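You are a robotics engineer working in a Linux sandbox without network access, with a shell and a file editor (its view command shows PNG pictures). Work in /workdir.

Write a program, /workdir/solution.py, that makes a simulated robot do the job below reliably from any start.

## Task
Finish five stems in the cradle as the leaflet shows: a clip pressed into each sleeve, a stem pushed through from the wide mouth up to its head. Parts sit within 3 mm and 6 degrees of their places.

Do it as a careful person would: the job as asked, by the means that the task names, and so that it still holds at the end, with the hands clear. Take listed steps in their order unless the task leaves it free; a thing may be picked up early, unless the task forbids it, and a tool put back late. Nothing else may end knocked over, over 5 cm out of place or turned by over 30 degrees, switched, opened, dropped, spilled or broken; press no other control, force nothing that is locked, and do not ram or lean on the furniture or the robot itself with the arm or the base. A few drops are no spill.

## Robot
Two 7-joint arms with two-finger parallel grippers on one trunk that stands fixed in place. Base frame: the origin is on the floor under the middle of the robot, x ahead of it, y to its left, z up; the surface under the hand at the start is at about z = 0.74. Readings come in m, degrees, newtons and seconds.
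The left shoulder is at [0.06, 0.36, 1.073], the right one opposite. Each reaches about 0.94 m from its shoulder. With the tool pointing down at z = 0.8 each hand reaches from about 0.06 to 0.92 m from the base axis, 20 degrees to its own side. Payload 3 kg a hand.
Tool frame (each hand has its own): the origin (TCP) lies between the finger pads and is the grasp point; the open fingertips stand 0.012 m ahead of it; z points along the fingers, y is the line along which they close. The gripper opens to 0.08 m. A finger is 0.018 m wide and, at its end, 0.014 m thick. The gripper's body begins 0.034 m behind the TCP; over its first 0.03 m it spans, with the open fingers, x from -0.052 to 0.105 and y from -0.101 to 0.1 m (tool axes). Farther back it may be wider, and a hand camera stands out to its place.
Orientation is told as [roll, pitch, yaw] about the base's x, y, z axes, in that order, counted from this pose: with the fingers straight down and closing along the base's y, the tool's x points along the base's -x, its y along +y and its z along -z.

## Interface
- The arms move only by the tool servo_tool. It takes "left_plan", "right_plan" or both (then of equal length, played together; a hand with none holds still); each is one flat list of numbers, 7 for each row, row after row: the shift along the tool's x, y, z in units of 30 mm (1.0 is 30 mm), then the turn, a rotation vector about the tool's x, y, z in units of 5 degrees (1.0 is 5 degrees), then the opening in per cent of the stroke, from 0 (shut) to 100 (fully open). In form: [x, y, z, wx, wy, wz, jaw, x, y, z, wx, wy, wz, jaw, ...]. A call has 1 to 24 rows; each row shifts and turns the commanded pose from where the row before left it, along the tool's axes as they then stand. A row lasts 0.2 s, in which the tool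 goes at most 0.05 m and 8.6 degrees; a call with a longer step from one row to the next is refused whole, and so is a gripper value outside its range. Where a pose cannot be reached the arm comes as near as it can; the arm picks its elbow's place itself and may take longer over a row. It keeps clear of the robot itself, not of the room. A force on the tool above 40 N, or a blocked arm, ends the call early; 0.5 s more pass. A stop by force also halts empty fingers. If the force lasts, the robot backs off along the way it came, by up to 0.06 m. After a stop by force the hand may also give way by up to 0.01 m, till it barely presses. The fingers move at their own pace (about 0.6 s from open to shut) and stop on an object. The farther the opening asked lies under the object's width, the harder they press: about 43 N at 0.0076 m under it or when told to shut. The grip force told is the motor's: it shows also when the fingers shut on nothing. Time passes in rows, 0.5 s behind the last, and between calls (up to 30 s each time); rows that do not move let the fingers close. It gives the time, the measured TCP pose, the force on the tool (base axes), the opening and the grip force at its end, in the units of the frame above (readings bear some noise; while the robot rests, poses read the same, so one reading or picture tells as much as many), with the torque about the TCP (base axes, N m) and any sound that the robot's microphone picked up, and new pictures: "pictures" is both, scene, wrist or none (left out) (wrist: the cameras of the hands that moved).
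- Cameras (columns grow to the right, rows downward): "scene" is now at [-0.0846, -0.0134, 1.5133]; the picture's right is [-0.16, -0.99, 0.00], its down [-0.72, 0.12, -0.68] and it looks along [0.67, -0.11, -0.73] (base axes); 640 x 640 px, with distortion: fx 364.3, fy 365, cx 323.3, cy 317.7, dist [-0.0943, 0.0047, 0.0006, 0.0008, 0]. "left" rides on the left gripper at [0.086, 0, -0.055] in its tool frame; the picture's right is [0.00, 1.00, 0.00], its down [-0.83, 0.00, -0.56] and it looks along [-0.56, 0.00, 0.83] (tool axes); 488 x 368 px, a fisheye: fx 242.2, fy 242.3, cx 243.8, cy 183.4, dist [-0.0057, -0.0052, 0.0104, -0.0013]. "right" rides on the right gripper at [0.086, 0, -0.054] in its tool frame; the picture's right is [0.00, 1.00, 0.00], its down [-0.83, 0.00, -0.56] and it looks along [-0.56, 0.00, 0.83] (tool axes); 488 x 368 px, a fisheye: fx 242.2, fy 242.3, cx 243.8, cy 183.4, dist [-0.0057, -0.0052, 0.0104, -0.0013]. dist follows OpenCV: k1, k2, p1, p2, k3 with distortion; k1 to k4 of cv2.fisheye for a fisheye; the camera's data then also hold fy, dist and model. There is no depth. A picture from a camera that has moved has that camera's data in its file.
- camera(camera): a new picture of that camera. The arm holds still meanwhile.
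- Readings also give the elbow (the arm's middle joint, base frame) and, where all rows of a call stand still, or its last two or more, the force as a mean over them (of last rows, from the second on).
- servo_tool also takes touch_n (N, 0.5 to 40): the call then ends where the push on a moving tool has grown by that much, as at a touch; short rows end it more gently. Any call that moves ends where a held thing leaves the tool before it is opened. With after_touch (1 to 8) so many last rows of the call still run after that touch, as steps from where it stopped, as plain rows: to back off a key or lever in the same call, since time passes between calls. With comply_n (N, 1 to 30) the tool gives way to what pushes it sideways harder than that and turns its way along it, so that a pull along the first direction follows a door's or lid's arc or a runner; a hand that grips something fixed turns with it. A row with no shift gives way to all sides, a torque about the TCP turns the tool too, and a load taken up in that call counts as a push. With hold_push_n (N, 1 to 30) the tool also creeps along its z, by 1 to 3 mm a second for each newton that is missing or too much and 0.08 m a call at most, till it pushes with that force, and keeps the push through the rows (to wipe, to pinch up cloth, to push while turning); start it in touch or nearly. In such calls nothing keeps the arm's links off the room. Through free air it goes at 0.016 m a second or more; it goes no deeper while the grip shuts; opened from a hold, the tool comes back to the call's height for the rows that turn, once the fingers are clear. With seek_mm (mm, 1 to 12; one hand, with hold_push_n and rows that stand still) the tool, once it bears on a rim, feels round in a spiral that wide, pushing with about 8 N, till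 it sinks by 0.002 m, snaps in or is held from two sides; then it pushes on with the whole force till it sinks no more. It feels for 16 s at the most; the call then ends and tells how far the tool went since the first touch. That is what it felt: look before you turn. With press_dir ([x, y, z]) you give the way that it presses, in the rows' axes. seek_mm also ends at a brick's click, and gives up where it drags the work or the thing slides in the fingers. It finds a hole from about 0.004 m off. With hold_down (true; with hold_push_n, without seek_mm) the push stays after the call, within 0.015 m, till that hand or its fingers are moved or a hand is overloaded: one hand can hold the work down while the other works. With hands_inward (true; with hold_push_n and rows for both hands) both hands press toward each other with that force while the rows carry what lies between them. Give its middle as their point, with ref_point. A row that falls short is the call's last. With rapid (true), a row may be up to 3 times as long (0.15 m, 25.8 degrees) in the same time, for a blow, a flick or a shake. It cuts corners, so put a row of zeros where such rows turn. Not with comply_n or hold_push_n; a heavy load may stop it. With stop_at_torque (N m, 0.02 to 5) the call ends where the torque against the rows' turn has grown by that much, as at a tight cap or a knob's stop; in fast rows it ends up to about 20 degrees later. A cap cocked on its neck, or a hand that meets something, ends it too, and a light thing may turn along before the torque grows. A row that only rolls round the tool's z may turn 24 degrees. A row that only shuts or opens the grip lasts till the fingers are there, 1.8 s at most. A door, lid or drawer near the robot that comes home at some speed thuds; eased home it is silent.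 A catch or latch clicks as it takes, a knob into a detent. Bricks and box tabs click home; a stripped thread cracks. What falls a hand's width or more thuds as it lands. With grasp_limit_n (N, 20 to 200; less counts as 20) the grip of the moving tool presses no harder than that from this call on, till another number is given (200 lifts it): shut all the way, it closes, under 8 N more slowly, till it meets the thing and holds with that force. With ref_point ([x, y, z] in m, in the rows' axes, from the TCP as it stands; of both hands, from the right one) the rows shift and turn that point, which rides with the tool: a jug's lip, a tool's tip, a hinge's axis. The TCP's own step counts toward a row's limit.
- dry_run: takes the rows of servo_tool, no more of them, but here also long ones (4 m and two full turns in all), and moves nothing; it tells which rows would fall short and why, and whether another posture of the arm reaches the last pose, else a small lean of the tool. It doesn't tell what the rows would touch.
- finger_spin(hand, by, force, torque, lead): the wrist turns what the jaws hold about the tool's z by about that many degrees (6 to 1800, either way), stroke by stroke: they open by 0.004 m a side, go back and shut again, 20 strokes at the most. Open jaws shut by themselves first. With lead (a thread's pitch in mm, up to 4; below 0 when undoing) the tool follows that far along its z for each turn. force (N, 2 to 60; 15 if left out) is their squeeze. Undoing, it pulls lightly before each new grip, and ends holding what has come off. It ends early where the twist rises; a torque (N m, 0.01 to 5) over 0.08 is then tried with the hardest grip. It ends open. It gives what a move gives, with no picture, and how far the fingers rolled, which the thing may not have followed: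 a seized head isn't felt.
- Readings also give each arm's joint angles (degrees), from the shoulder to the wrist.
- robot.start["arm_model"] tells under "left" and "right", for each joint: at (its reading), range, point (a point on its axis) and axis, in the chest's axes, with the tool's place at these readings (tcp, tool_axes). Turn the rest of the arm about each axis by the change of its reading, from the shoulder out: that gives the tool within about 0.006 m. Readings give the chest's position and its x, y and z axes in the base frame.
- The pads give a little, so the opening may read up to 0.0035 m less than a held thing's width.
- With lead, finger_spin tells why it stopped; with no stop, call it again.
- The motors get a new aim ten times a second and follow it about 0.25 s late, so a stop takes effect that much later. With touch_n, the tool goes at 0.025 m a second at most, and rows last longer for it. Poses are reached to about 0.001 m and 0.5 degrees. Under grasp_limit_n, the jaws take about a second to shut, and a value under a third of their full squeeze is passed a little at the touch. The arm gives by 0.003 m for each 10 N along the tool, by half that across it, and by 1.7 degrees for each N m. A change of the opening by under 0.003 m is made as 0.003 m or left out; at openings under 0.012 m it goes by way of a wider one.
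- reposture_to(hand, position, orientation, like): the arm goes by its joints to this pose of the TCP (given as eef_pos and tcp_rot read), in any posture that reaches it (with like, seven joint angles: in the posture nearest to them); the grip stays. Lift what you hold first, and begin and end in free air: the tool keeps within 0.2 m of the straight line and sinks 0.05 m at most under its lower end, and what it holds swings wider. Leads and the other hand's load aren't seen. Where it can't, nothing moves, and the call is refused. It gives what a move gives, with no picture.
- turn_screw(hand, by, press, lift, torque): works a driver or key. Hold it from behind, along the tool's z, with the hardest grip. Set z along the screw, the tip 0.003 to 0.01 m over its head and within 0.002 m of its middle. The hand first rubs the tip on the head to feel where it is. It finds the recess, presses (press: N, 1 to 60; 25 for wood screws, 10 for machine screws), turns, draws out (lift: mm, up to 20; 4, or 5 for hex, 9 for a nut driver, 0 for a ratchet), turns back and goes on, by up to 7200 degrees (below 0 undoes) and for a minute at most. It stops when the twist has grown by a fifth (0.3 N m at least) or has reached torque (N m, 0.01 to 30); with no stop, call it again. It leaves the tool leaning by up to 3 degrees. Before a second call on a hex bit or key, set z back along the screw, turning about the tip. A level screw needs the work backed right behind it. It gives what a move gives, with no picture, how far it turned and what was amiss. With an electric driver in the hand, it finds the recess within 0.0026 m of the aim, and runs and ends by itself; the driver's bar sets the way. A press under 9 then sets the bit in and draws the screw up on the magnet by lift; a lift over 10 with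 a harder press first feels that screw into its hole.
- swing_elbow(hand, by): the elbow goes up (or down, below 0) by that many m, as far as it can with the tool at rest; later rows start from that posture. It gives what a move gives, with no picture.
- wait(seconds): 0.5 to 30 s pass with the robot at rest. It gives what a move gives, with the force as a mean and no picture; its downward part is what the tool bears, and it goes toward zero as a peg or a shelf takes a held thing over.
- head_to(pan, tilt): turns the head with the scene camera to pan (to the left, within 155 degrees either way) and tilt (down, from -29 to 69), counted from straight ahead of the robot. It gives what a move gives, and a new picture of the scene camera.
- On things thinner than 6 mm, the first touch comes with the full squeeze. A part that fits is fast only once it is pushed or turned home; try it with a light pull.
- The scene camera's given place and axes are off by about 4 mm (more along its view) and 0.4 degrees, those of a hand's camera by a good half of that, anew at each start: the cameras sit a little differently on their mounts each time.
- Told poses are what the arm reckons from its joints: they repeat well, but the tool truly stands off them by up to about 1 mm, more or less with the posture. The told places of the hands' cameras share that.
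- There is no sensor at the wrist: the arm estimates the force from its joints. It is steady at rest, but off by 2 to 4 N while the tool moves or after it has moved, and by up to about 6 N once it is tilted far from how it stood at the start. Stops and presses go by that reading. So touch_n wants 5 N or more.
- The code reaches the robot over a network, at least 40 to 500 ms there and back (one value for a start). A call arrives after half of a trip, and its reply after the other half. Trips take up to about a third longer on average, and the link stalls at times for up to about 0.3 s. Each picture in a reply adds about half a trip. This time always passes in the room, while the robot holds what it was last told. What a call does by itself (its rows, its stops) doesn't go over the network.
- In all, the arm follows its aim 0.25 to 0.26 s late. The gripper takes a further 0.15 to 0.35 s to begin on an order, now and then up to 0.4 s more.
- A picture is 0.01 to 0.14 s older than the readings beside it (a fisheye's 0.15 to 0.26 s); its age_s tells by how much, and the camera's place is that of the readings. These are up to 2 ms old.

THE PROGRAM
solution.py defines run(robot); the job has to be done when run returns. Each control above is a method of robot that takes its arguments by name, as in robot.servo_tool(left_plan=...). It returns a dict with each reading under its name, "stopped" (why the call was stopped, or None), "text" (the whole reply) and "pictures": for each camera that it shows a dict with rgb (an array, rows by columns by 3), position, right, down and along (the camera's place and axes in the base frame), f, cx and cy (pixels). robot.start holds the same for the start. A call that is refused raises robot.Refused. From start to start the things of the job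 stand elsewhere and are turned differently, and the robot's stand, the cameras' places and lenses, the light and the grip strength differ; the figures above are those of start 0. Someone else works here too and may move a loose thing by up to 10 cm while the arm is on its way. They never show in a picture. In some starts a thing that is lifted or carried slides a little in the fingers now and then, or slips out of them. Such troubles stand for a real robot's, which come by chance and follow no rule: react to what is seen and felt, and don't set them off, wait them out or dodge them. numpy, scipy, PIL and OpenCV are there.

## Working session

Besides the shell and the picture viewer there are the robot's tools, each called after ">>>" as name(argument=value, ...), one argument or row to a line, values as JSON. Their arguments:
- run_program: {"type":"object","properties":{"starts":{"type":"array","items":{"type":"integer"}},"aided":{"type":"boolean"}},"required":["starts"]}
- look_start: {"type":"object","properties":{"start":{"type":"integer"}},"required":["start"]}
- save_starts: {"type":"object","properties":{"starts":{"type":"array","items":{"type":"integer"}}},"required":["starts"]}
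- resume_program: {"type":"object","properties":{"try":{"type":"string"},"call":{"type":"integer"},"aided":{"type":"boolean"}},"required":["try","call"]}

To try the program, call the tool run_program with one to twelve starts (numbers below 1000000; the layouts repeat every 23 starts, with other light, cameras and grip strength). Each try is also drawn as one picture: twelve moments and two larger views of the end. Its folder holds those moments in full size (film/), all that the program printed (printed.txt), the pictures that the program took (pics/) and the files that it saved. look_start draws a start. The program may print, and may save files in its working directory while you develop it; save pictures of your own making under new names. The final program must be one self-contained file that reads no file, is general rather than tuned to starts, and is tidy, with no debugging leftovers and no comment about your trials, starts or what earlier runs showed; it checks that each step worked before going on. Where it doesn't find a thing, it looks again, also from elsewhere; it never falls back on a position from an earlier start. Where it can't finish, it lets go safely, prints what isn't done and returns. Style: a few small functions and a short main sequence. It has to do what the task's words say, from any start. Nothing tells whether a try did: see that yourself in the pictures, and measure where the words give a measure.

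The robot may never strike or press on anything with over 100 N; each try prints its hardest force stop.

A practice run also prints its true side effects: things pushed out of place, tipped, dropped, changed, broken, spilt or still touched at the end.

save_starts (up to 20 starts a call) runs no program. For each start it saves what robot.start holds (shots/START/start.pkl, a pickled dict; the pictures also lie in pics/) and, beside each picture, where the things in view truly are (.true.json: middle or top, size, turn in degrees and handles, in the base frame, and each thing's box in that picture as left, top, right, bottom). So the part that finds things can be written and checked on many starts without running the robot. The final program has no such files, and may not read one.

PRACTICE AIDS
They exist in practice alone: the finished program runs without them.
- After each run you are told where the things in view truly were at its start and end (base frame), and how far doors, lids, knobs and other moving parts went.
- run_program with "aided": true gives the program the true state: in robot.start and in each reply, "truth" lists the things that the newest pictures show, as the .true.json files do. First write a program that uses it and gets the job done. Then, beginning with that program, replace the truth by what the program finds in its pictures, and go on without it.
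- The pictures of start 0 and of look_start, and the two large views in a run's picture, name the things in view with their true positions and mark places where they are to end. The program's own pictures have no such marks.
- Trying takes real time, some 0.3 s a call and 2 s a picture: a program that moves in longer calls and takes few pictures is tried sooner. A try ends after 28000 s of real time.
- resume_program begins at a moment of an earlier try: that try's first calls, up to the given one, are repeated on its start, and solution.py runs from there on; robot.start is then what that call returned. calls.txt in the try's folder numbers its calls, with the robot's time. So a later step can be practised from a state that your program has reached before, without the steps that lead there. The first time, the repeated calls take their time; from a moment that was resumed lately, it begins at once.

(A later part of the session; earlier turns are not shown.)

```bash
cd /workdir && cat src/c_find.py src/d_arms.py
```

```text
# ---------------------------------------------------------------- finding things

def level(xs, ys, z):
    return np.stack(np.broadcast_arrays(xs[:, None], ys[None, :], z), axis=-1).astype(float)


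def from_above(view, image, places):
    """The image's values at these places, and which of them the camera sees steeply enough."""
    pixels = view.project(places)
    steep = apart(places, view.place) < 1.3 * (view.place[2] - places[..., 2])
    return sample(image, pixels), (sample(view.free, pixels) > 0) & steep


def around(view, z):
    return level(*[np.arange(middle - 240, middle + 240, 2.0) for middle in view.place[:2]], z)


def shifted(image, by):
    return cv2.warpAffine(image, np.float32([[1, 0, -by[1]], [0, 1, -by[0]]]), image.shape[::-1],
                          borderMode=cv2.BORDER_REPLICATE)


def peaks(strength, valid, spacing, least):
    found = np.argwhere((strength == maximum_filter(strength, spacing)) & (strength > least) & valid)
    return sorted(map(tuple, found), key=lambda cell: -strength[cell])


def dark_lines(image, length, flank, step):
    """For each cell: how much darker than both its flanks a line through it is, and its direction."""
    yaws, answers = np.arange(0, 180, step), []
    for yaw in yaws:
        kernel = np.zeros((length + 1, length + 1), np.uint8)
        ends = [(8 * length * (1 + side * heading(yaw)[1::-1])).astype(int).tolist() for side in (1, -1)]
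        cv2.line(kernel, *ends, 255, 1, cv2.LINE_AA, 4)
        line = cv2.filter2D(image, -1, kernel / kernel.sum())
        answers.append(np.minimum(*[shifted(line, heading(yaw + side) * flank) for side in (90, -90)]) - line)
    return np.max(answers, axis=0), yaws[np.argmax(answers, axis=0)]


def dark_spots(image, radius):
    """For each cell: how much darker it is than most of a ring round it."""
    ring = np.sort([shifted(image, heading(yaw) * radius) for yaw in np.arange(0, 360, 22.5)], axis=0)
    return ring[2] - image


def share_of_views(views, warmth):
    """The cells of the table's map that most views show to be cooler in colour than this."""
    cool, seen = 0, 0
    for view in views:
        image, valid = from_above(view, view.warmth, level(MAP_X, MAP_Y, TABLE + 4))
        cool, seen = cool + (valid & (image < warmth)), seen + valid
    return cv2.morphologyEx(np.uint8(cool > 0.4 * seen), cv2.MORPH_CLOSE, np.ones((7, 7)))


def spot_cradle(views):
    """The cradle's rough place, from the broad blue strip between its seats and its rest bar."""
    blue = cv2.morphologyEx(share_of_views(views, -0.2), cv2.MORPH_OPEN, np.ones((25, 25)))
    for contour in cv2.findContours(blue, cv2.RETR_EXTERNAL, cv2.CHAIN_APPROX_NONE)[0]:
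        (column, row), sides, angle = cv2.minAreaRect(contour)
        if 200 < max(sides) < 260 and 48 < min(sides) < 120:
            strip = Thing('cradle', np.array([MAP_X[0] + row, MAP_Y[0] + column, TABLE]), (45 - angle) % 90 - 45)
            return replace(strip, p=strip.at([0, -np.mean(STRIP), 0]))
    return None


def fit_cradle(view, cradle):
    """Fits the edges of the blue strip; the camera has to be above the strip."""
    for reach in ([10, 12, 3], [2, 2, 1]):
        strip = cradle.at(grid((-116, 116), STRIP, [8]))
        cradle = view.slide(view.warmth, cradle, *view.outline([strip], 3.0), reach)
    return cradle


def block_shift(view, cradle):
    """How far along the seats this picture shows their block to be from where the cradle is thought to stand."""
    points, normals = view.outline([cradle.at(grid((-113, 113), (-37.6, 38.9), [27]))], 1.0)
    x, y, _ = cradle.local(points).T
    near, across = (abs(x - cradle.local(view.place)[0]) < 80) & (abs(x) < 112), heading(cradle.yaw + 90)
    image = np.abs(view.warmth - 0.1) - 0.7 * view.colour.min(axis=2)
    (shift, _), score = view.align(image, points[near], normals[near], [across, np.outer(np.sign(y[near]), across)], [4, 1])
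    return across * shift * (score > 0.15)


def fit_stem(view, stem, reach, sleeve=None):
    """Fits a stem's outline, save what a sleeve hides; the head's edges are taken closer together, so that they count."""
    points, normals = view.outline([stem.at(solid) for solid in SHAPES['stem']], 0.7)
    keep = (stem.local(points)[:, 0] < 27) | (np.arange(len(points)) % 6 == 0)
    if sleeve:
        keep &= np.abs(sleeve.local(points)[:, 0] - 2) > 38
    return view.slide(view.unlike_stem, stem, points[keep], normals[keep], reach)


def paler(view, stem):
    """Whether what was fitted is of a stem's pale yellow, which the wooden rails of the rest are not."""
    red, green, _ = np.median(sample(view.colour, view.project(stem.at(level(np.arange(30, 150, 4), np.array([-12, 0, 12]), 0)))), axis=0).T
    return (green - red)[1] - (green - red)[::2].min() > 0.14


def fit_tip(view, shaft):
    """The white tip that is hinged to the end of a shaft."""
    hinge, tips = Thing('tip', shaft.at([63, 0, 0]), shaft.yaw), []
    for bend in range(-84, 85, 12):
        solids = [replace(hinge, yaw=hinge.yaw + bend).at(solid) for solid in SHAPES['tip']]
        tip = view.slide(view.warmth - view.colour[..., 2], hinge, *view.outline(solids, 1.0), [12, 0, 8])
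        tips.append(replace(tip, yaw=tip.yaw + bend))
    return max(tips, key=score_of)


def find_stems(view, least=0.52):
    """The stems that lie on the table or on their rest; a stem's origin is the back of its head."""
    places = around(view, REST_HEIGHT)
    dim, valid = from_above(view, blur(view.unlike_stem, 1.0), places)
    yellow = np.abs(from_above(view, blur(view.warmth, 1.0), places)[0] - 0.42) < 0.28
    strength, yaws = dark_lines(np.where(valid, dim, np.median(dim)), 70, 4, 2.5)
    stems = []
    for cell in peaks(strength, valid & yellow, 9, 0.35):
        if not any(covers(stem, places[cell]) for stem in stems):
            line = view.fit(Thing('shaft', places[cell], yaws[cell]), [0, 3, 3], view.unlike_stem)
            ways = [Thing('stem', line.at([-105 * side, 0, 0]), line.yaw + 90 - 90 * side) for side in (1, -1)]
            stem = fit_stem(view, max((fit_stem(view, way, [70, 0, 0]) for way in ways), key=score_of), [3, 2, 1])
            if stem.score > least and view.shows(stem.at(grid((-5, 20, 60), [0], [0]))).all() and paler(view, stem):
                stems.append(stem)
    return stems


def roll_of(view, stem):
    """By how many eighths of a turn a stem is rolled to its left, from where the dark slot in its head shows."""
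    facing = round((90 - bearing(stem.local(view.place)[1:])) / 45)
    contrasts = {facing + 2: 0.15}
    for eighths in (facing - 1, facing, facing + 1):
        face = level(np.arange(1, 10), np.array([-3.75, -1, 0, 1, 3.75]), 3.5) @ turn('x', -45 * eighths).T
        dark = sample(view.unlike_stem, view.project(stem.at(face))).mean(axis=0)
        contrasts[eighths] = dark[1:-1].mean() - max(dark[0], dark[-1])
    return max(contrasts, key=contrasts.get) % 4


def find_bar(view):
    """The white bar that may lie among the parts."""
    places = around(view, TABLE + 4)
    image, valid = from_above(view, view.warmth, places)
    strength, yaws = dark_lines(blur(image, 3.0), 80, 13, 6)
    bars = [view.fit(Thing('bar', places[cell] * [1, 1, 0] + TABLE * UP, yaws[cell]), [14, 6, 4], view.warmth)
            for cell in peaks(strength, valid & (np.abs(image - 0.1) < 0.3), 31, 0.25)]
    return [bar for bar in bars if bar.score > 0.3 and view.shows(bar.at(grid((-80, 80), [0], [0]))).all()]


def read_clip(view, seen, yaw):
    """Fits a clip in a close picture. Face up, it shows a dark recess away from its roller's end."""
    flat, upright = [max((view.fit(Thing(kind, seen.p + rise * UP, yaw + spin), [2, 2, 15]) for spin in range(-75, 90, 30)),
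                         key=score_of) for kind, rise in (('clip', 0), ('clip on its side', 1.3))]
    behind, ahead, rails = [np.median(sample(view.light, view.project(flat.at(grid(xs, ys, [2]))))) for xs, ys in (
        ((-3, -2.5, -2, -1.5), (-1.2, 0, 1.2)), ((1.5, 2, 2.5, 3), (-1.2, 0, 1.2)), (range(-3, 4), (-2.9, 2.9)))]
    if abs(np.median(sample(view.warmth, view.project(flat.at(grid(range(-4, 5), (-2, 0, 2), [2]))))) - 0.1) > 0.27:
        return replace(flat, score=0)
    if min(rails - min(ahead, behind), abs(ahead - behind)) > 0.15:
        return flat if behind < ahead else replace(flat, yaw=wrap(flat.yaw + 180))
    return max(replace(flat, kind='clip face down'), upright, key=score_of)


def covers(part, p):
    corners = np.vstack(SHAPES[part.kind])[:, :2]
    return ((corners.min(axis=0) - 5 < part.local(p)[:2]) & (part.local(p)[:2] < corners.max(axis=0) + 5)).all()


def score_of(thing):
    return thing.score


def cell_of(points):
    return (np.clip(points[..., 0] - MAP_X[0] + 0.5, 0, len(MAP_X) - 1).astype(int),
            np.clip(points[..., 1] - MAP_Y[0] + 0.5, 0, len(MAP_Y) - 1).astype(int))


def paint(heights, corners):
    """Raises a height map to the top of a convex solid."""
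    hull = cv2.convexHull(np.int32(cell_of(corners)[::-1]).T.copy())
    mask = cv2.fillConvexPoly(np.zeros(heights.shape, np.uint8), hull, 1)
    heights[mask > 0] = np.maximum(heights[mask > 0], corners[:, 2].max())


class Bench:
    """What is known of the table: the cradle and its stations, the leaflet behind it and the loose things."""

    def __init__(self):
        self.cradle, self.stations, self.things = None, [], []
        self.fixed = np.full((len(MAP_X), len(MAP_Y)), TABLE, np.float32)
        self.leaflet = self.fixed + np.float32(60 + 1.75 * np.maximum(MAP_X - 900, 0))[:, None]
        self.in_the_way = self.fixed.copy()

    def furnish(self, cradle, views):
        """Maps the cradle, the rest under the stems, and the leaflet."""
        self.cradle, stems = cradle, self.loose('stem')
        self.stations = [Station(Thing('sleeve', cradle.at([x, 0, SEAT_HEIGHT - TABLE]), cradle.yaw + 90)) for x in (90, 45, 0, -45, -90)]
        for xs, ys, top in CRADLE_BLOCKS:
            paint(self.fixed, cradle.at(grid(xs, ys, [top])))
        if stems:
            middle = Thing('rest', np.median([stem.p for stem in stems], axis=0), np.median([stem.yaw for stem in stems]))
            paint(self.fixed, middle.at(grid((55, 175), (-95, 95), [-3])))
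        self.in_the_way = maximum_filter(np.where(self.fixed > TABLE + 8, self.fixed + 10, 0), 3)
        pale = share_of_views(views, 0.36) * (maximum_filter(self.fixed, 15) == TABLE)
        pale[MAP_X < cradle.p[0] + 90] = 0
        behind = np.maximum.accumulate(cv2.morphologyEx(pale, cv2.MORPH_OPEN, np.ones((31, 61))), axis=0)
        behind[MAP_X > cradle.p[0] + 200] = 1
        self.leaflet = np.float32(TABLE + 1.75 * np.cumsum(maximum_filter(behind, (9, 21)), axis=0))

    def seated(self):
        return [part for station in self.stations for part in station.parts()]

    def seat_in(self, view, station):
        """A station's seat, where this picture shows it."""
        return replace(station.seat, p=station.seat.p + block_shift(view, self.cradle))

    def sleeve_in(self, view, station, play):
        """The sleeve that the picture shows lying the right way round between the lips of a seat, if any."""
        seat = self.seat_in(view, station)
        sleeve, reversed_ = [view.fit(replace(seat, yaw=seat.yaw + flip), [6, 5, 6]) for flip in (0, 180)]
        off = np.abs(np.r_[seat.local(sleeve.p)[:2], wrap(sleeve.yaw - seat.yaw)])
        return sleeve if sleeve.score > max(0.4, reversed_.score) and (off < [play, 3, 4]).all() else None

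    def floor(self, points):
        return self.fixed[cell_of(points)]

    def open_to(self, view, points):
        """Which points are on the table, and not hidden by the cradle or what is seated in it."""
        rays = [points + (view.place - points) * rise / (view.place[2] - points[..., 2:]) for rise in (0, 10, 20, 30)]
        x, y = np.moveaxis(self.cradle.local(points)[..., :2], -1, 0)
        return (np.all([self.in_the_way[cell_of(ray)] < ray[..., 2] for ray in rays], axis=0)
                & (self.leaflet[cell_of(points)] == TABLE) & (x > -247) & (y > -420) & (y < 480))

    def resting(self, view, kind, p, yaw):
        """The part that is seen in the direction of p, lying on the table or on the cradle's plate."""
        z = min(self.floor(p), TABLE + 8) - SHAPES[kind][0][:, 2].min() if p[2] < SEAT_HEIGHT else p[2]
        return Thing(kind, view.place + (p - view.place) * (view.place[2] - z) / (view.place[2] - p[2]), yaw)

    def darkness(self, view, z):
        """The picture laid out on the table's level or the seats': places, their light and tint, and which count."""
        places = around(view, z)
        image, valid = from_above(view, blur(view.unblack, 1.0), places)
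        tint = 1.5 * np.maximum(np.abs(from_above(view, blur(view.warmth, 1.0), places)[0] - 0.1) - 0.2, 0)
        there = self.open_to(view, places) if z < SEAT_HEIGHT else self.floor(places) > TABLE + 28
        return places, image, tint, minimum_filter(valid, 5) & there

    def dark_parts(self, view):
        """The loose sleeves and clips that a picture from above shows."""
        seated, found = self.seated(), []
        for z in (SEAT_HEIGHT, TABLE + 5):
            places, image, tint, valid = self.darkness(view, z)
            strength, yaws = dark_lines(blur(image, 1.5), 30, 9, 10)
            for cell in peaks(strength - tint, valid, 15, 0.7):
                if not any(covers(other, places[cell]) for other in seated):
                    rough = view.fit(self.resting(view, 'sleeve', places[cell], yaws[cell]), [14, 5, 10])
                    sleeve = max((view.fit(replace(rough, yaw=rough.yaw + flip), [3, 2, 4]) for flip in (0, 180)), key=score_of)
                    if sleeve.score > 0.45 and not any(covers(other, sleeve.p) for other in found):
                        found.append(sleeve)
        strength = dark_spots(blur(image, 0.7), 5.5) - tint
        for cell in peaks(strength, valid, 7, 0.55):
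            clip = replace(self.resting(view, 'clip', places[cell], 0), score=strength[cell] / 2.5)
            if not any(covers(other, clip.p) for other in found):
                found.append(clip)
        return found

    def stems(self, view, least=0.52):
        """The loose stems that a picture from above shows."""
        return [stem for stem in find_stems(view, least)
                if (np.abs(self.cradle.local(stem.at([100, 0, 0]))[:2] - [0, 75]) > [130, 95]).any()]

    def loose(self, kind):
        return [thing for thing in self.things if thing.kind.startswith(kind)]

    def note(self, sightings):
        """Each sighting takes the place of what was thought to lie there."""
        for new in sorted(sightings, key=score_of):
            middle = new.at(np.vstack(SHAPES[new.kind]).mean(axis=0))
            self.things = [old for old in self.things if old.kind[:4] != new.kind[:4] or not covers(old, middle)] + [new]
        self.things = [thing for thing in self.things if thing.kind != 'clip'
                       or not any(covers(sleeve, thing.p) for sleeve in self.loose('sleeve'))]

    def heights(self, without=None):
        """The height of everything that a hand could run into."""
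        heights = np.maximum(self.fixed, self.leaflet)
        for thing in self.things + self.seated():
            for solid in SHAPES[thing.kind] * (thing is not without):
                paint(heights, thing.at(solid))
        return heights

    def free_spots(self, part):
        """Places on the table with room to set this part down and take it again."""
        spots = grid(np.arange(570, 780, 20), self.cradle.p[1] + np.arange(-120, 390, 20), [TABLE])
        room = distance_transform_edt(self.heights(part) == TABLE)[cell_of(spots)]
        spots, room = spots[room > 22 + SHAPES[part.kind][0].max()], room[room > 22 + SHAPES[part.kind][0].max()]
        effort = apart(spots, [600, 100, 0]) - 4 * np.minimum(room, 60)
        return spots[np.argsort(effort)] - SHAPES[part.kind][0][:, 2].min() * UP


# ---------------------------------------------------------------- the arms

class Hand:
    """One arm. Rows are relative, so the commanded pose (aim, angles) is kept here."""

    def __init__(self, robot, name):
        self.robot, self.name = robot, name
        self.side = 1 if name == 'left' else -1
        self.shoulder = 1000 * np.add(robot.start['chest position'], robot.start['arm_model'][name]['point'][0])
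        self.snaps = 0
        self.read(robot.start)
        self.sync()
        self.jaw = self.gap
        place, axes = camera_pose(robot.start['pictures'][name])
        self.camera_place, self.camera_axes = self.axes.T @ (place - self.p), axes @ self.axes
        self.camera_offset = np.zeros(3)

    def read(self, reply):
        self.p = np.array(reply[self.name + '_eef_pos']) * 1000
        self.axes = turn('xyz', reply[self.name + '_tcp_rot']) @ FINGERS_DOWN
        self.gap = reply[self.name + '_finger_gap'] * 1000
        self.swivel, self.twist = reply[self.name + '_joint angles'][2::4]
        self.snaps += reply['text'].count('snap')

    def sync(self):
        self.aim, self.angles = self.p, angles_of(self.axes, bearing(self.p - self.shoulder) + self.side * self.twist)

    def reach(self, p, angles):
        """Whether the arm is long enough and its wrist turns far enough; and the yaw as the wrist counts it."""
        along = attitude(angles)[..., 2]
        to_wrist = p - 207 * along - self.shoulder
        span = np.hypot((to_wrist * along).sum(axis=-1), np.linalg.norm(np.cross(to_wrist, along), axis=-1) - 88)
        twist = wrap(self.side * (bearing(to_wrist) - np.asarray(angles)[..., 0]) - 45) + 45
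        return (span > 330) & (span < 715) & (np.abs(twist - 45) < 140), bearing(to_wrist) - self.side * twist

    def rows(self, way, step, swing):
        """Servo rows through a list of (place, angles), from the commanded pose on."""
        rows, p, angles = [], self.aim, self.angles
        for goal, goal_angles in way:
            count = int(np.ceil(max(np.linalg.norm(goal - p) / step, np.linalg.norm(goal_angles - angles) / swing, 1)))
            for next_p, next_angles in zip(np.linspace(p, goal, count + 1)[1:], np.linspace(angles, goal_angles, count + 1)[1:]):
                axes = attitude(angles)
                spin = Rotation.from_matrix(axes.T @ attitude(next_angles)).as_rotvec(degrees=True)
                rows.append(np.r_[axes.T @ (next_p - p) / 30, spin / 5, np.clip(self.jaw / 0.8, 0, 100)])
                p, angles = next_p, next_angles
        return rows

    def follow(self, way, jaw=None, step=45, swing=8, rest=0, **options):
        """Moves through the poses; False if the move was stopped."""
        self.jaw = self.jaw if jaw is None else jaw
        rows = self.rows(way + way[-1:] * rest, step, swing)
        for first in range(0, len(rows), 24):
            reply = self.robot.servo_tool(**{self.name + '_plan': np.ravel(rows[first:first + 24]).tolist()}, **options)
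            self.read(reply)
            if reply['stopped'] or 'out of reach' in reply['text']:
                self.sync()
                return False
        self.aim, self.angles = way[-1]
        return True

    def go(self, p, angles=None, **options):
        return self.follow([(p, self.angles if angles is None else angles)], **options)

    def rise(self, by, **options):
        return self.go(self.aim + by * UP, **options)

    def grip(self, jaw, **options):
        return self.go(self.aim, jaw=jaw, **options)

    def settle(self, p, within):
        """Moves to p nearby, and corrects the aim till the hand is measured to stand there."""
        if np.linalg.norm(p - self.p) > 2:
            self.go(p, rest=1)
        for _ in range(4):
            if np.abs(p - self.p).max() < within or not self.go(self.aim + 0.7 * (p - self.p), rest=1):
                break

    def lower(self, p):
        """Lowers the hand to p; False if it touched something on the way."""
        self.settle(np.r_[p[:2], self.p[2]], 0.9)
        for height in (p[2] + 9, p[2]):
            if self.p[2] > height + 1 and not self.rise(height - self.p[2], touch_n=6):
                return self.p[2] < p[2] + 2
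            self.settle(np.r_[p[:2], min(height, self.p[2] + 2)], 0.7)
        return True

    def press(self):
        """Presses down with a growing force till something snaps, and eases off again."""
        start, aim, snaps = self.p, self.aim, self.snaps
        down = 0.15 * heading(bearing(self.shoulder - start)) - UP
        for depth in (5, 3, 3, 3, 3):
            if self.snaps == snaps:
                self.go(self.aim + depth * down + (start - self.p) * [0.6, 0.6, 0], step=1.7)
        self.go(aim, step=5, rest=1)
        return self.snaps > snaps

    def wound_up(self):
        return abs(self.swivel) > 55 and not self.holds()

    def unwind(self):
        """Brings the elbow back on top; the hand has to be in free air."""
        like = [-self.side * bearing(self.p - self.shoulder), 0, 0, 120, 0, 60, self.twist]
        orientation = Rotation.from_matrix(self.axes @ FINGERS_DOWN).as_euler('xyz', degrees=True)
        with contextlib.suppress(self.robot.Refused):
            self.read(self.robot.reposture_to(hand=self.name, position=list(self.p / 1000), orientation=list(orientation), like=like))
        self.sync()

    def let_go(self):
        self.grip(min(self.gap + 13, 80))
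        self.rise(20, step=10)

    def holds(self):
        return self.jaw == 0 and self.gap > 3

    def look(self):
        self.go(self.aim, rest=1)
        return View(self.robot.camera(camera=self.name)['pictures'][self.name], self)
```

```bash
cd /workdir && cat src/e_plan.py src/f_job.py
```

```text
# ---------------------------------------------------------------- planning

def hand_model():
    """Points on the underside of the shut hand, and how far each moves with the opening."""
    across = np.linspace(-1, 1, 15)
    fingers = np.vstack([grid(xs, across * outer, [z]) for xs, outer, z in (
        ((-8.7, 0, 8.7), 14, 12), ((-8.7, 8.7), 14, 4), ((-8.7, 8.7), 15, -6), ((-8.7, 8.7), 28, -20))])
    body = np.vstack([grid((-21, 0, 21), np.linspace(-100, 100, 23), [-33.5]), grid((-32, 32), across * 100, [-70]),
                      grid((-52, -36), (-16, 0, 16), (-39, -77)), grid((74, 90, 107), (-20, -7, 7, 20), (-46, -79)),
                      grid((-50, 50), (-30, 0, 30), (-105, -200))])
    spread = np.r_[np.resize(across / 2, len(fingers)), np.zeros(len(body))]
    return np.vstack([fingers, body]), np.outer(spread, [0, 1, 0])


HAND_POINTS, HAND_SPREAD = hand_model()


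def hand_points(p, angles, opening):
    return p[..., None, :] + (HAND_POINTS + np.multiply.outer(opening, HAND_SPREAD)) @ np.swapaxes(attitude(angles), -1, -2)


def grasp_table(middle, angles, opening, cost, lies=0, square=False, depth=None):
    """Hand poses in a part's frame, with `middle` at a depth between the pads, or else at their lowest edge.

    `lies` is the hand's yaw to the part once the jaws have turned it; a square grasp holds it by its ends.
    """
    if depth is None:
        between = np.array([0, 0, 12]) + np.outer(np.sign(angles[:, 1]), [-8.7, 0, 0])
        middle = middle + np.outer(np.abs(np.sin(np.radians(angles[:, 2]))) * (opening / 2 + 14), UP)
    else:
        between = np.outer(depth, [0, 0, 1])
    table = np.recarray(len(angles), [('tcp', float, 3), ('angles', float, 3), ('opening', float), ('cost', float),
                                      ('lies', float), ('square', bool)])
    table.tcp = middle - np.einsum('nij,nj->ni', attitude(angles), between)
    table.angles, table.opening, table.cost, table.lies, table.square = angles, opening, cost, lies, square
    return table


def patch_shift(lean, depth):
    """A leaning pad touches a part in a triangle: how far behind that its lowest corner is."""
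    return np.sign(lean) * np.minimum(0.67 * depth / np.tan(np.radians(2 * np.abs(lean) + 1e-6)), 2 + depth / 2.2)


def sleeve_grasps():
    """By the ends, or across the barrel; an askew sleeve turns between the jaws."""
    leans = (0, 15, 25, 35, 45, -15)
    yaw, lean, x, z = grid((90, -90), leans, (0, -3, 3), (-3, 1.5)).T
    middle = heading(yaw) * patch_shift(lean, 8 - z)[:, None] + np.c_[x, 0 * x, z]
    ends = grasp_table(middle, np.c_[yaw, lean, 0 * yaw], 80.0, abs(lean - 27) / 20 + abs(x) / 2 + (z + 3) / 3,
                       yaw, (lean > 20) & (x == 0))
    lies, askew, lean, x = grid((0, 180), range(-45, 46, 15), leans, (-21, 26)).T
    middle = heading(lies + askew) * patch_shift(lean, 7)[:, None] + np.c_[x, 0 * x, 0 * x - 4.5]
    sides = grasp_table(middle, np.c_[lies + askew, lean, 0 * lean], 28 + 0.7 * abs(askew),
                        2 + abs(askew) / 15 + abs(lean - 20) / 20, lies)
    return np.concatenate([ends, sides]).view(np.recarray)


def clip_grasps(kind):
    """Besides the square grasps: askew ones, ones by an edge, and ones in which a finger sweeps the clip along."""
    length, _, height = 2 * SHAPES[kind][0].max(axis=0)
    yaw, lean, roll, aside, sweep = grid(range(-180, 180, 15), (0, 10, 20, 25, 30, 35, 45, -15), (0, -4, 4),
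                                         range(-2, 3), (0, -3, 3, -16, 16, -28, 28)).T
    lies = np.round(yaw / 90) * 90
    square = (abs(yaw) == 90) & (lean >= 20) & (roll == 0) & (aside == 0) & (sweep == 0)
    cost = abs(yaw - lies) / 20 + abs(sweep) / 8 + abs(aside) / 2 + abs(roll) / 2 + abs(lean - 22) / 30
    depth = height - np.where(square, 2.3, 1.0)
    shift = patch_shift(lean, depth) + aside * np.where(lean == 0, 4.2, 2)
    middle = heading(yaw) * shift[:, None] + heading(yaw + 90) * sweep[:, None] + np.outer(height / 2 - depth, UP)
    opening = length + 7 + abs(yaw - lies) / 20 + 2 * np.maximum(abs(sweep) - 1, 0)
    return grasp_table(middle, np.c_[yaw, lean, roll], opening, cost, lies, square)[(roll == 0) | (abs(sweep) < 4)]


def presses():
    """Poses of the shut hand in which its lowest point is at the origin."""
    yaw, lean, roll, along = grid(range(-180, 180, 15), (0, 10, 20, 30, 40, 50, -15), range(-16, 17, 8), (-1, 0, 1)).T
    middle = heading(yaw + 90) * (14 * np.sign(roll) + 10 * along)[:, None]
    cost = abs(roll) / 6 + abs(along) + abs(lean) / 20
    return grasp_table(middle, np.c_[yaw, lean, roll], 0.0, cost)[(roll == 0) | (along == 0)]


def tip_grasps(kind, lean, shift):
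    """A clip that is taken by its ends at one lean and let go at the other falls on its next face."""
    yaw = np.array([90.0] if 'side' in kind else [90.0, -90.0])
    middle = heading(yaw) * shift + (0.6 + SHAPES[kind][0][:, 2].min()) * UP
    return grasp_table(middle, np.c_[yaw, 0 * yaw + lean, 0 * yaw], 19.0, 0, yaw)


def head_grasps(rolled):
    """Grasps of a stem's head. Rolled towards the robot, the arm reaches farther."""
    lean, roll, depth = grid((-26, -20, -14, -7, 0), range(0, -19, -2), (6.5, 8, 9.5)).T
    cost = abs(roll) / 8 + abs(lean + 17) / 20 + abs(depth - 7) / 3
    return grasp_table(np.array([1.5, 0, 0]), np.c_[0 * lean, lean, roll * rolled], 17.0, cost, depth=depth)


def carrying_grasps():
    """Upright grasps of a stem, by choice of its head."""
    along, yaw, depth = grid((6, 45, 65, 85, 105, 125, 145), (0, 180), (9.5, 11)).T
    cost = (along > 6) * (2.5 + abs(along - 85) / 30) + yaw / 90 + (depth - 9.5)
    return grasp_table(np.outer(along, [1, 0, 0]), np.c_[yaw, 0 * yaw, 0 * yaw], np.where(along > 6, 12.0, 18.0), cost, depth=depth)


def pushes():
    """Poses of the shut hand in which a fingertip's corner stands behind a stem's head, beside the cord."""
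    yaw, lean = grid((90, 100, 110), (25, 35, 40, 45, 50)).T
    table = grasp_table(np.array([0, 1.5, 0]), np.c_[yaw, lean, 0 * yaw], 0.0, abs(lean - 40) / 15 + (yaw - 90) / 20, depth=12 + 0 * yaw)
    table.tcp -= attitude(table.angles) @ [8.7, -14, 0]
    return table


GRASPS = {kind: clip_grasps(kind) if 'clip' in kind else sleeve_grasps() for kind in SHAPES if kind[:4] in ('clip', 'slee')}
PRESSES, PUSHES, STEM_CARRIES, STEM_GRASPS, STEM_HOLDS = presses(), pushes(), carrying_grasps(), head_grasps(False), head_grasps(True)


def pose_on(part, grasp):
    return part.at(grasp.tcp), grasp.angles + [part.yaw, 0, 0]


@dataclass(eq=False)
class Move:
    """A way to bring a part to a goal: the hand, its grasp, and its poses at both ends."""
    cost: float
    hand: Hand
    grasp: np.record
    part: Thing
    goal: Thing
    start: tuple
    end: tuple

    def carried(self, point):
        """Where a point on the part's x axis is now, if the part has not slid since the jaws centred it."""
        in_tool = (self.part.at(point) - self.start[0]) @ attitude(self.start[1]) * [1, 0, 1]
        return self.hand.p + self.hand.axes @ in_tool


def cost_of(move):
    return move.cost


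class Room:
    """The free space above the table. After failures, doubt makes the choice among grasps vary."""

    def __init__(self, heights, doubt=0):
        self.doubt = doubt
        margins = (1, 2, 4, 7, 12)
        grown = [maximum_filter(heights, 2 * margin + 1) for margin in margins]
        self.maps = [tops + (margin - 1) / 2 * (tops > TABLE + 20) for tops, margin in zip(grown, margins)]

    def leeway(self, points):
        """How many of the five ever wider margins round each set of points are free."""
        cells = cell_of(points)
        return sum((heights[cells] < points[..., 2]).all(axis=-1) for heights in self.maps)

    def cost(self, hand, p, angles, opening):
        """What the hand risks in each of the poses: infinite if it is blocked or out of reach."""
        cost = np.full(len(p), np.inf)
        near = np.flatnonzero(hand.reach(p, angles)[0])
        for some in np.array_split(near, len(near) // 1000 + 1) * (len(near) > 0):
            leeway = self.leeway(hand_points(p[some], angles[some], np.broadcast_to(opening, len(p))[some]))
            cost[some] = np.array([np.inf, 6, 3, 1.2, 0.4, 0])[leeway]
        return cost

    def cheapest(self, hands, part, *stages):
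        """The best move of a part. Each stage is a table of grasps and the place where the hand takes them up."""
        moves = []
        for hand in hands:
            cost = stages[0][0].cost + self.doubt * np.random.random(len(stages[0][0]))
            for grasps, place in stages:
                left = np.isfinite(cost)
                if left.any():
                    cost[left] += self.cost(hand, *pose_on(place, grasps[left]), grasps.opening[left])
            best = cost.argmin()
            start, end = [pose_on(place, grasps[best]) for grasps, place in (stages[0], stages[-1])]
            moves.append(Move(cost[best], hand, stages[0][0][best], part, stages[-1][1], start, end))
        return min(moves, key=cost_of)

    def straight(self, hands, part, goals):
        """The best move that finishes with a part: to a goal, the first ones rather, or else over on its next face."""
        if part.kind not in ('sleeve', 'clip'):
            move = self.cheapest(hands, part, (tip_grasps(part.kind, -22, -7), part), (tip_grasps(part.kind, 47, 6), part))
            return replace(move, goal=replace(part, kind='clip on its side', yaw=move.end[1][0] - 90))
        square = GRASPS[part.kind][GRASPS[part.kind].square]
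        moves = [self.cheapest(hands, part, (square, part), (square, replace(goal, p=goal.p + 30 * UP))) for goal in goals]
        moves = [replace(move, goal=goal, end=pose_on(goal, move.grasp)) for move, goal in zip(moves, goals)]
        return min(moves, key=lambda move: move.cost + goals.index(move.goal))

    def aside(self, hands, part, goals, spots):
        """The best move to a free spot from which the part can go straight on."""
        pick = self.cheapest(hands[:1], part, (GRASPS[part.kind], part))
        moves = []
        for spot, yaw in itertools.product(spots if pick.cost < np.inf else [], range(0, 360, 30)):
            p, angles = pose_on(Thing(part.kind, spot, yaw + pick.grasp.lies - pick.grasp.angles[0]), pick.grasp)
            risk = self.cost(pick.hand, p[None], angles[None], pick.grasp.opening)[0]
            if risk < 2:
                goal = Thing(part.kind, spot, yaw)
                onward = min(self.straight(hands, goal, goals).cost, 6)
                moves.append(replace(pick, cost=pick.cost + risk + onward, goal=goal, end=(p, angles)))
        return min(moves, key=cost_of, default=replace(pick, cost=np.inf))

    def drag(self, hands, part):
        """The best way to slide a clip under a fingertip to where it can be gripped."""
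        top, plain = SHAPES[part.kind][0][:, 2].max() * UP, GRASPS[part.kind][GRASPS[part.kind].cost < 1.5]
        moves = []
        for length, way in grid((20, 35, 50, 75, 100), range(0, 360, 15)):
            path = part.p + np.outer(np.linspace(0, length, 13), heading(way))
            floor = self.maps[1][cell_of(path)]
            goal = replace(part, p=np.r_[path[-1, :2], floor[-1]] + top)
            if floor[2:].max() < part.p[2]:
                onward = self.cheapest(hands, goal, (plain, goal)).cost + length / 30 + (part.p[2] - goal.p[2]) / 4
                if onward < min([9] + [move.cost for move in moves]):
                    move = self.cheapest(hands, part, *[(PRESSES, replace(part, p=p + top)) for p in path[::4]])
                    moves.append(replace(move, cost=move.cost + onward, goal=goal))
        return moves


# ---------------------------------------------------------------- moving about

CRUISE = TABLE + 62


class Unfinished(Exception):
    """A step of the job cannot be done."""


class Mishap(Exception):
    """A part was lost on the way, or would not go in."""


class Rig:
    """Both hands and the bench that they work on."""

    def __init__(self, robot):
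        self.left, self.right = self.hands = [Hand(robot, 'left'), Hand(robot, 'right')]
        self.bench = Bench()

    def other(self, hand):
        return self.left if hand is self.right else self.right

    def room(self, hand):
        """The free space for a hand. The other one is in its way only while it holds something."""
        heights, other = self.bench.heights(), self.other(hand)
        if other.holds():
            paint(heights, np.vstack(hand_points(other.p + grid((-50, 50), (-50, 50), [0]), other.angles, 40)))
        return Room(heights)

    def glide(self, hand, p, angles, **options):
        """Takes the hand up, over everything on the table and clear of the leaflet, to a pose at or above p."""
        room, way = self.room(hand), []
        angles = np.r_[hand.reach(p, angles)[1], angles[1:]]
        count = int(max(np.linalg.norm(p - hand.aim) / 38, np.linalg.norm(angles - hand.angles) / 7.8)) + 2
        for index, pose in enumerate(np.linspace(np.r_[hand.aim, hand.angles], np.r_[p, angles], count)):
            q, turned = pose[:3], pose[3:]
            q[2] += max(CRUISE - hand_points(q, turned, hand.jaw)[:, 2].min(), 0)
            inward = q + np.outer(np.arange(0, 200, 4) * (0 < index < count - 1), heading(bearing(hand.shoulder - q)))
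            way.append((inward[np.argmax(room.cost(hand, inward, np.tile(turned, (50, 1)), 80) < 1)], turned))
        return hand.follow(way[:1] + way, rest=1, **options)

    def park(self, hand):
        p = np.array([480.0, 540 * hand.side, 1020])
        if apart(hand.aim, p) > 50:
            twist = np.clip(hand.side * (bearing(p - hand.shoulder) - hand.angles[0]), -80, 170)
            self.glide(hand, p, np.array([bearing(p - hand.shoulder) - hand.side * twist, 0, 0]))
        if hand.wound_up() and apart(hand.p, p) < 50:
            hand.unwind()

    def travel(self, hand, p, angles, **options):
        if not self.other(hand).holds():
            self.park(self.other(hand))
        if hand.wound_up():
            self.park(hand)
        return self.glide(hand, p, angles, **options)

    def carry(self, hand, p, angles):
        if not self.travel(hand, p, angles) or not hand.holds():
            raise Mishap

    def look_at(self, p, offsets, hands=None):
        """A picture of p, with the camera at one of the offsets from it: by choice, as far off as the first."""
        yaw, lean, index = grid(range(-180, 180, 15), range(0, 51, 10), range(len(offsets))).T
        angles, offsets = np.c_[yaw, lean, 0 * yaw], offsets[index.astype(int)]
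        axes, distance = attitude(angles), np.linalg.norm(offsets, axis=1)
        askew = np.degrees(np.arccos(np.clip((axes @ [0.31, 0, -0.95] * offsets).sum(axis=1) / distance, -1, 1)))
        options = []
        for hand in hands or self.hands:
            poses = p + offsets - axes @ hand.camera_place
            cost = (abs(distance - distance[0]) / 15 + np.where(askew < 24, askew / 25, np.inf)
                    + abs(hand.reach(poses, angles)[1] - hand.angles[0]) / 120 + apart(hand.aim, p) / 300)
            cost[askew < 24] += 2 * self.room(hand).cost(hand, poses[askew < 24], angles[askew < 24], 80)
            options.append((cost.min(), hand, poses[cost.argmin()], angles[cost.argmin()]))
        for cost, hand, pose, angles in sorted(options, key=lambda option: option[0]):
            if cost < np.inf and self.travel(hand, pose, angles, jaw=80):
                if pose[2] < hand.aim[2]:
                    hand.go(pose, touch_n=8)
                return hand.look()
        return None

    def look_down(self, p, heights, hands=None):
        return self.look_at(p, np.outer(heights, UP), hands)

    def sweep(self, shift, height):
        """Pictures of the whole work area."""
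        stops = [(self.right, 625, -270), (self.right, 830, -270), (self.right, 830, -70), (self.right, 625, -70),
                 (self.left, 625, 390), (self.left, 830, 390), (self.left, 830, 170), (self.left, 625, 170)]
        views = [self.look_down(np.array([x, y, TABLE]) + shift, [height, height + 40], [hand]) for hand, x, y in stops]
        return [view for view in views if view]

    def note_all(self, views):
        self.bench.note([thing for view in views
                         for thing in self.bench.dark_parts(view) + self.bench.stems(view) + find_bar(view)])

    def survey(self):
        """Calibrates the hand cameras, and finds the cradle and the parts."""
        views = self.sweep(np.zeros(3), 230)
        for hand in self.hands:
            hand.camera_offset = np.median([camera_offset(view)[0] for view in views if view.hand is hand], axis=0)
        views = [View(view.picture, view.hand) for view in views]
        cradle = spot_cradle(views) or spot_cradle(views + self.sweep(np.array([-40, 90, 0]), 280))
        if not cradle:
            raise Unfinished('the cradle was not found')
        view = self.look_down(cradle.at([0, np.mean(STRIP), 0]), [190, 230])
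        self.bench.note([stem for view in views for stem in find_stems(view)])
        self.bench.furnish(fit_cradle(view, cradle), views)
        self.note_all(views + [view])
```

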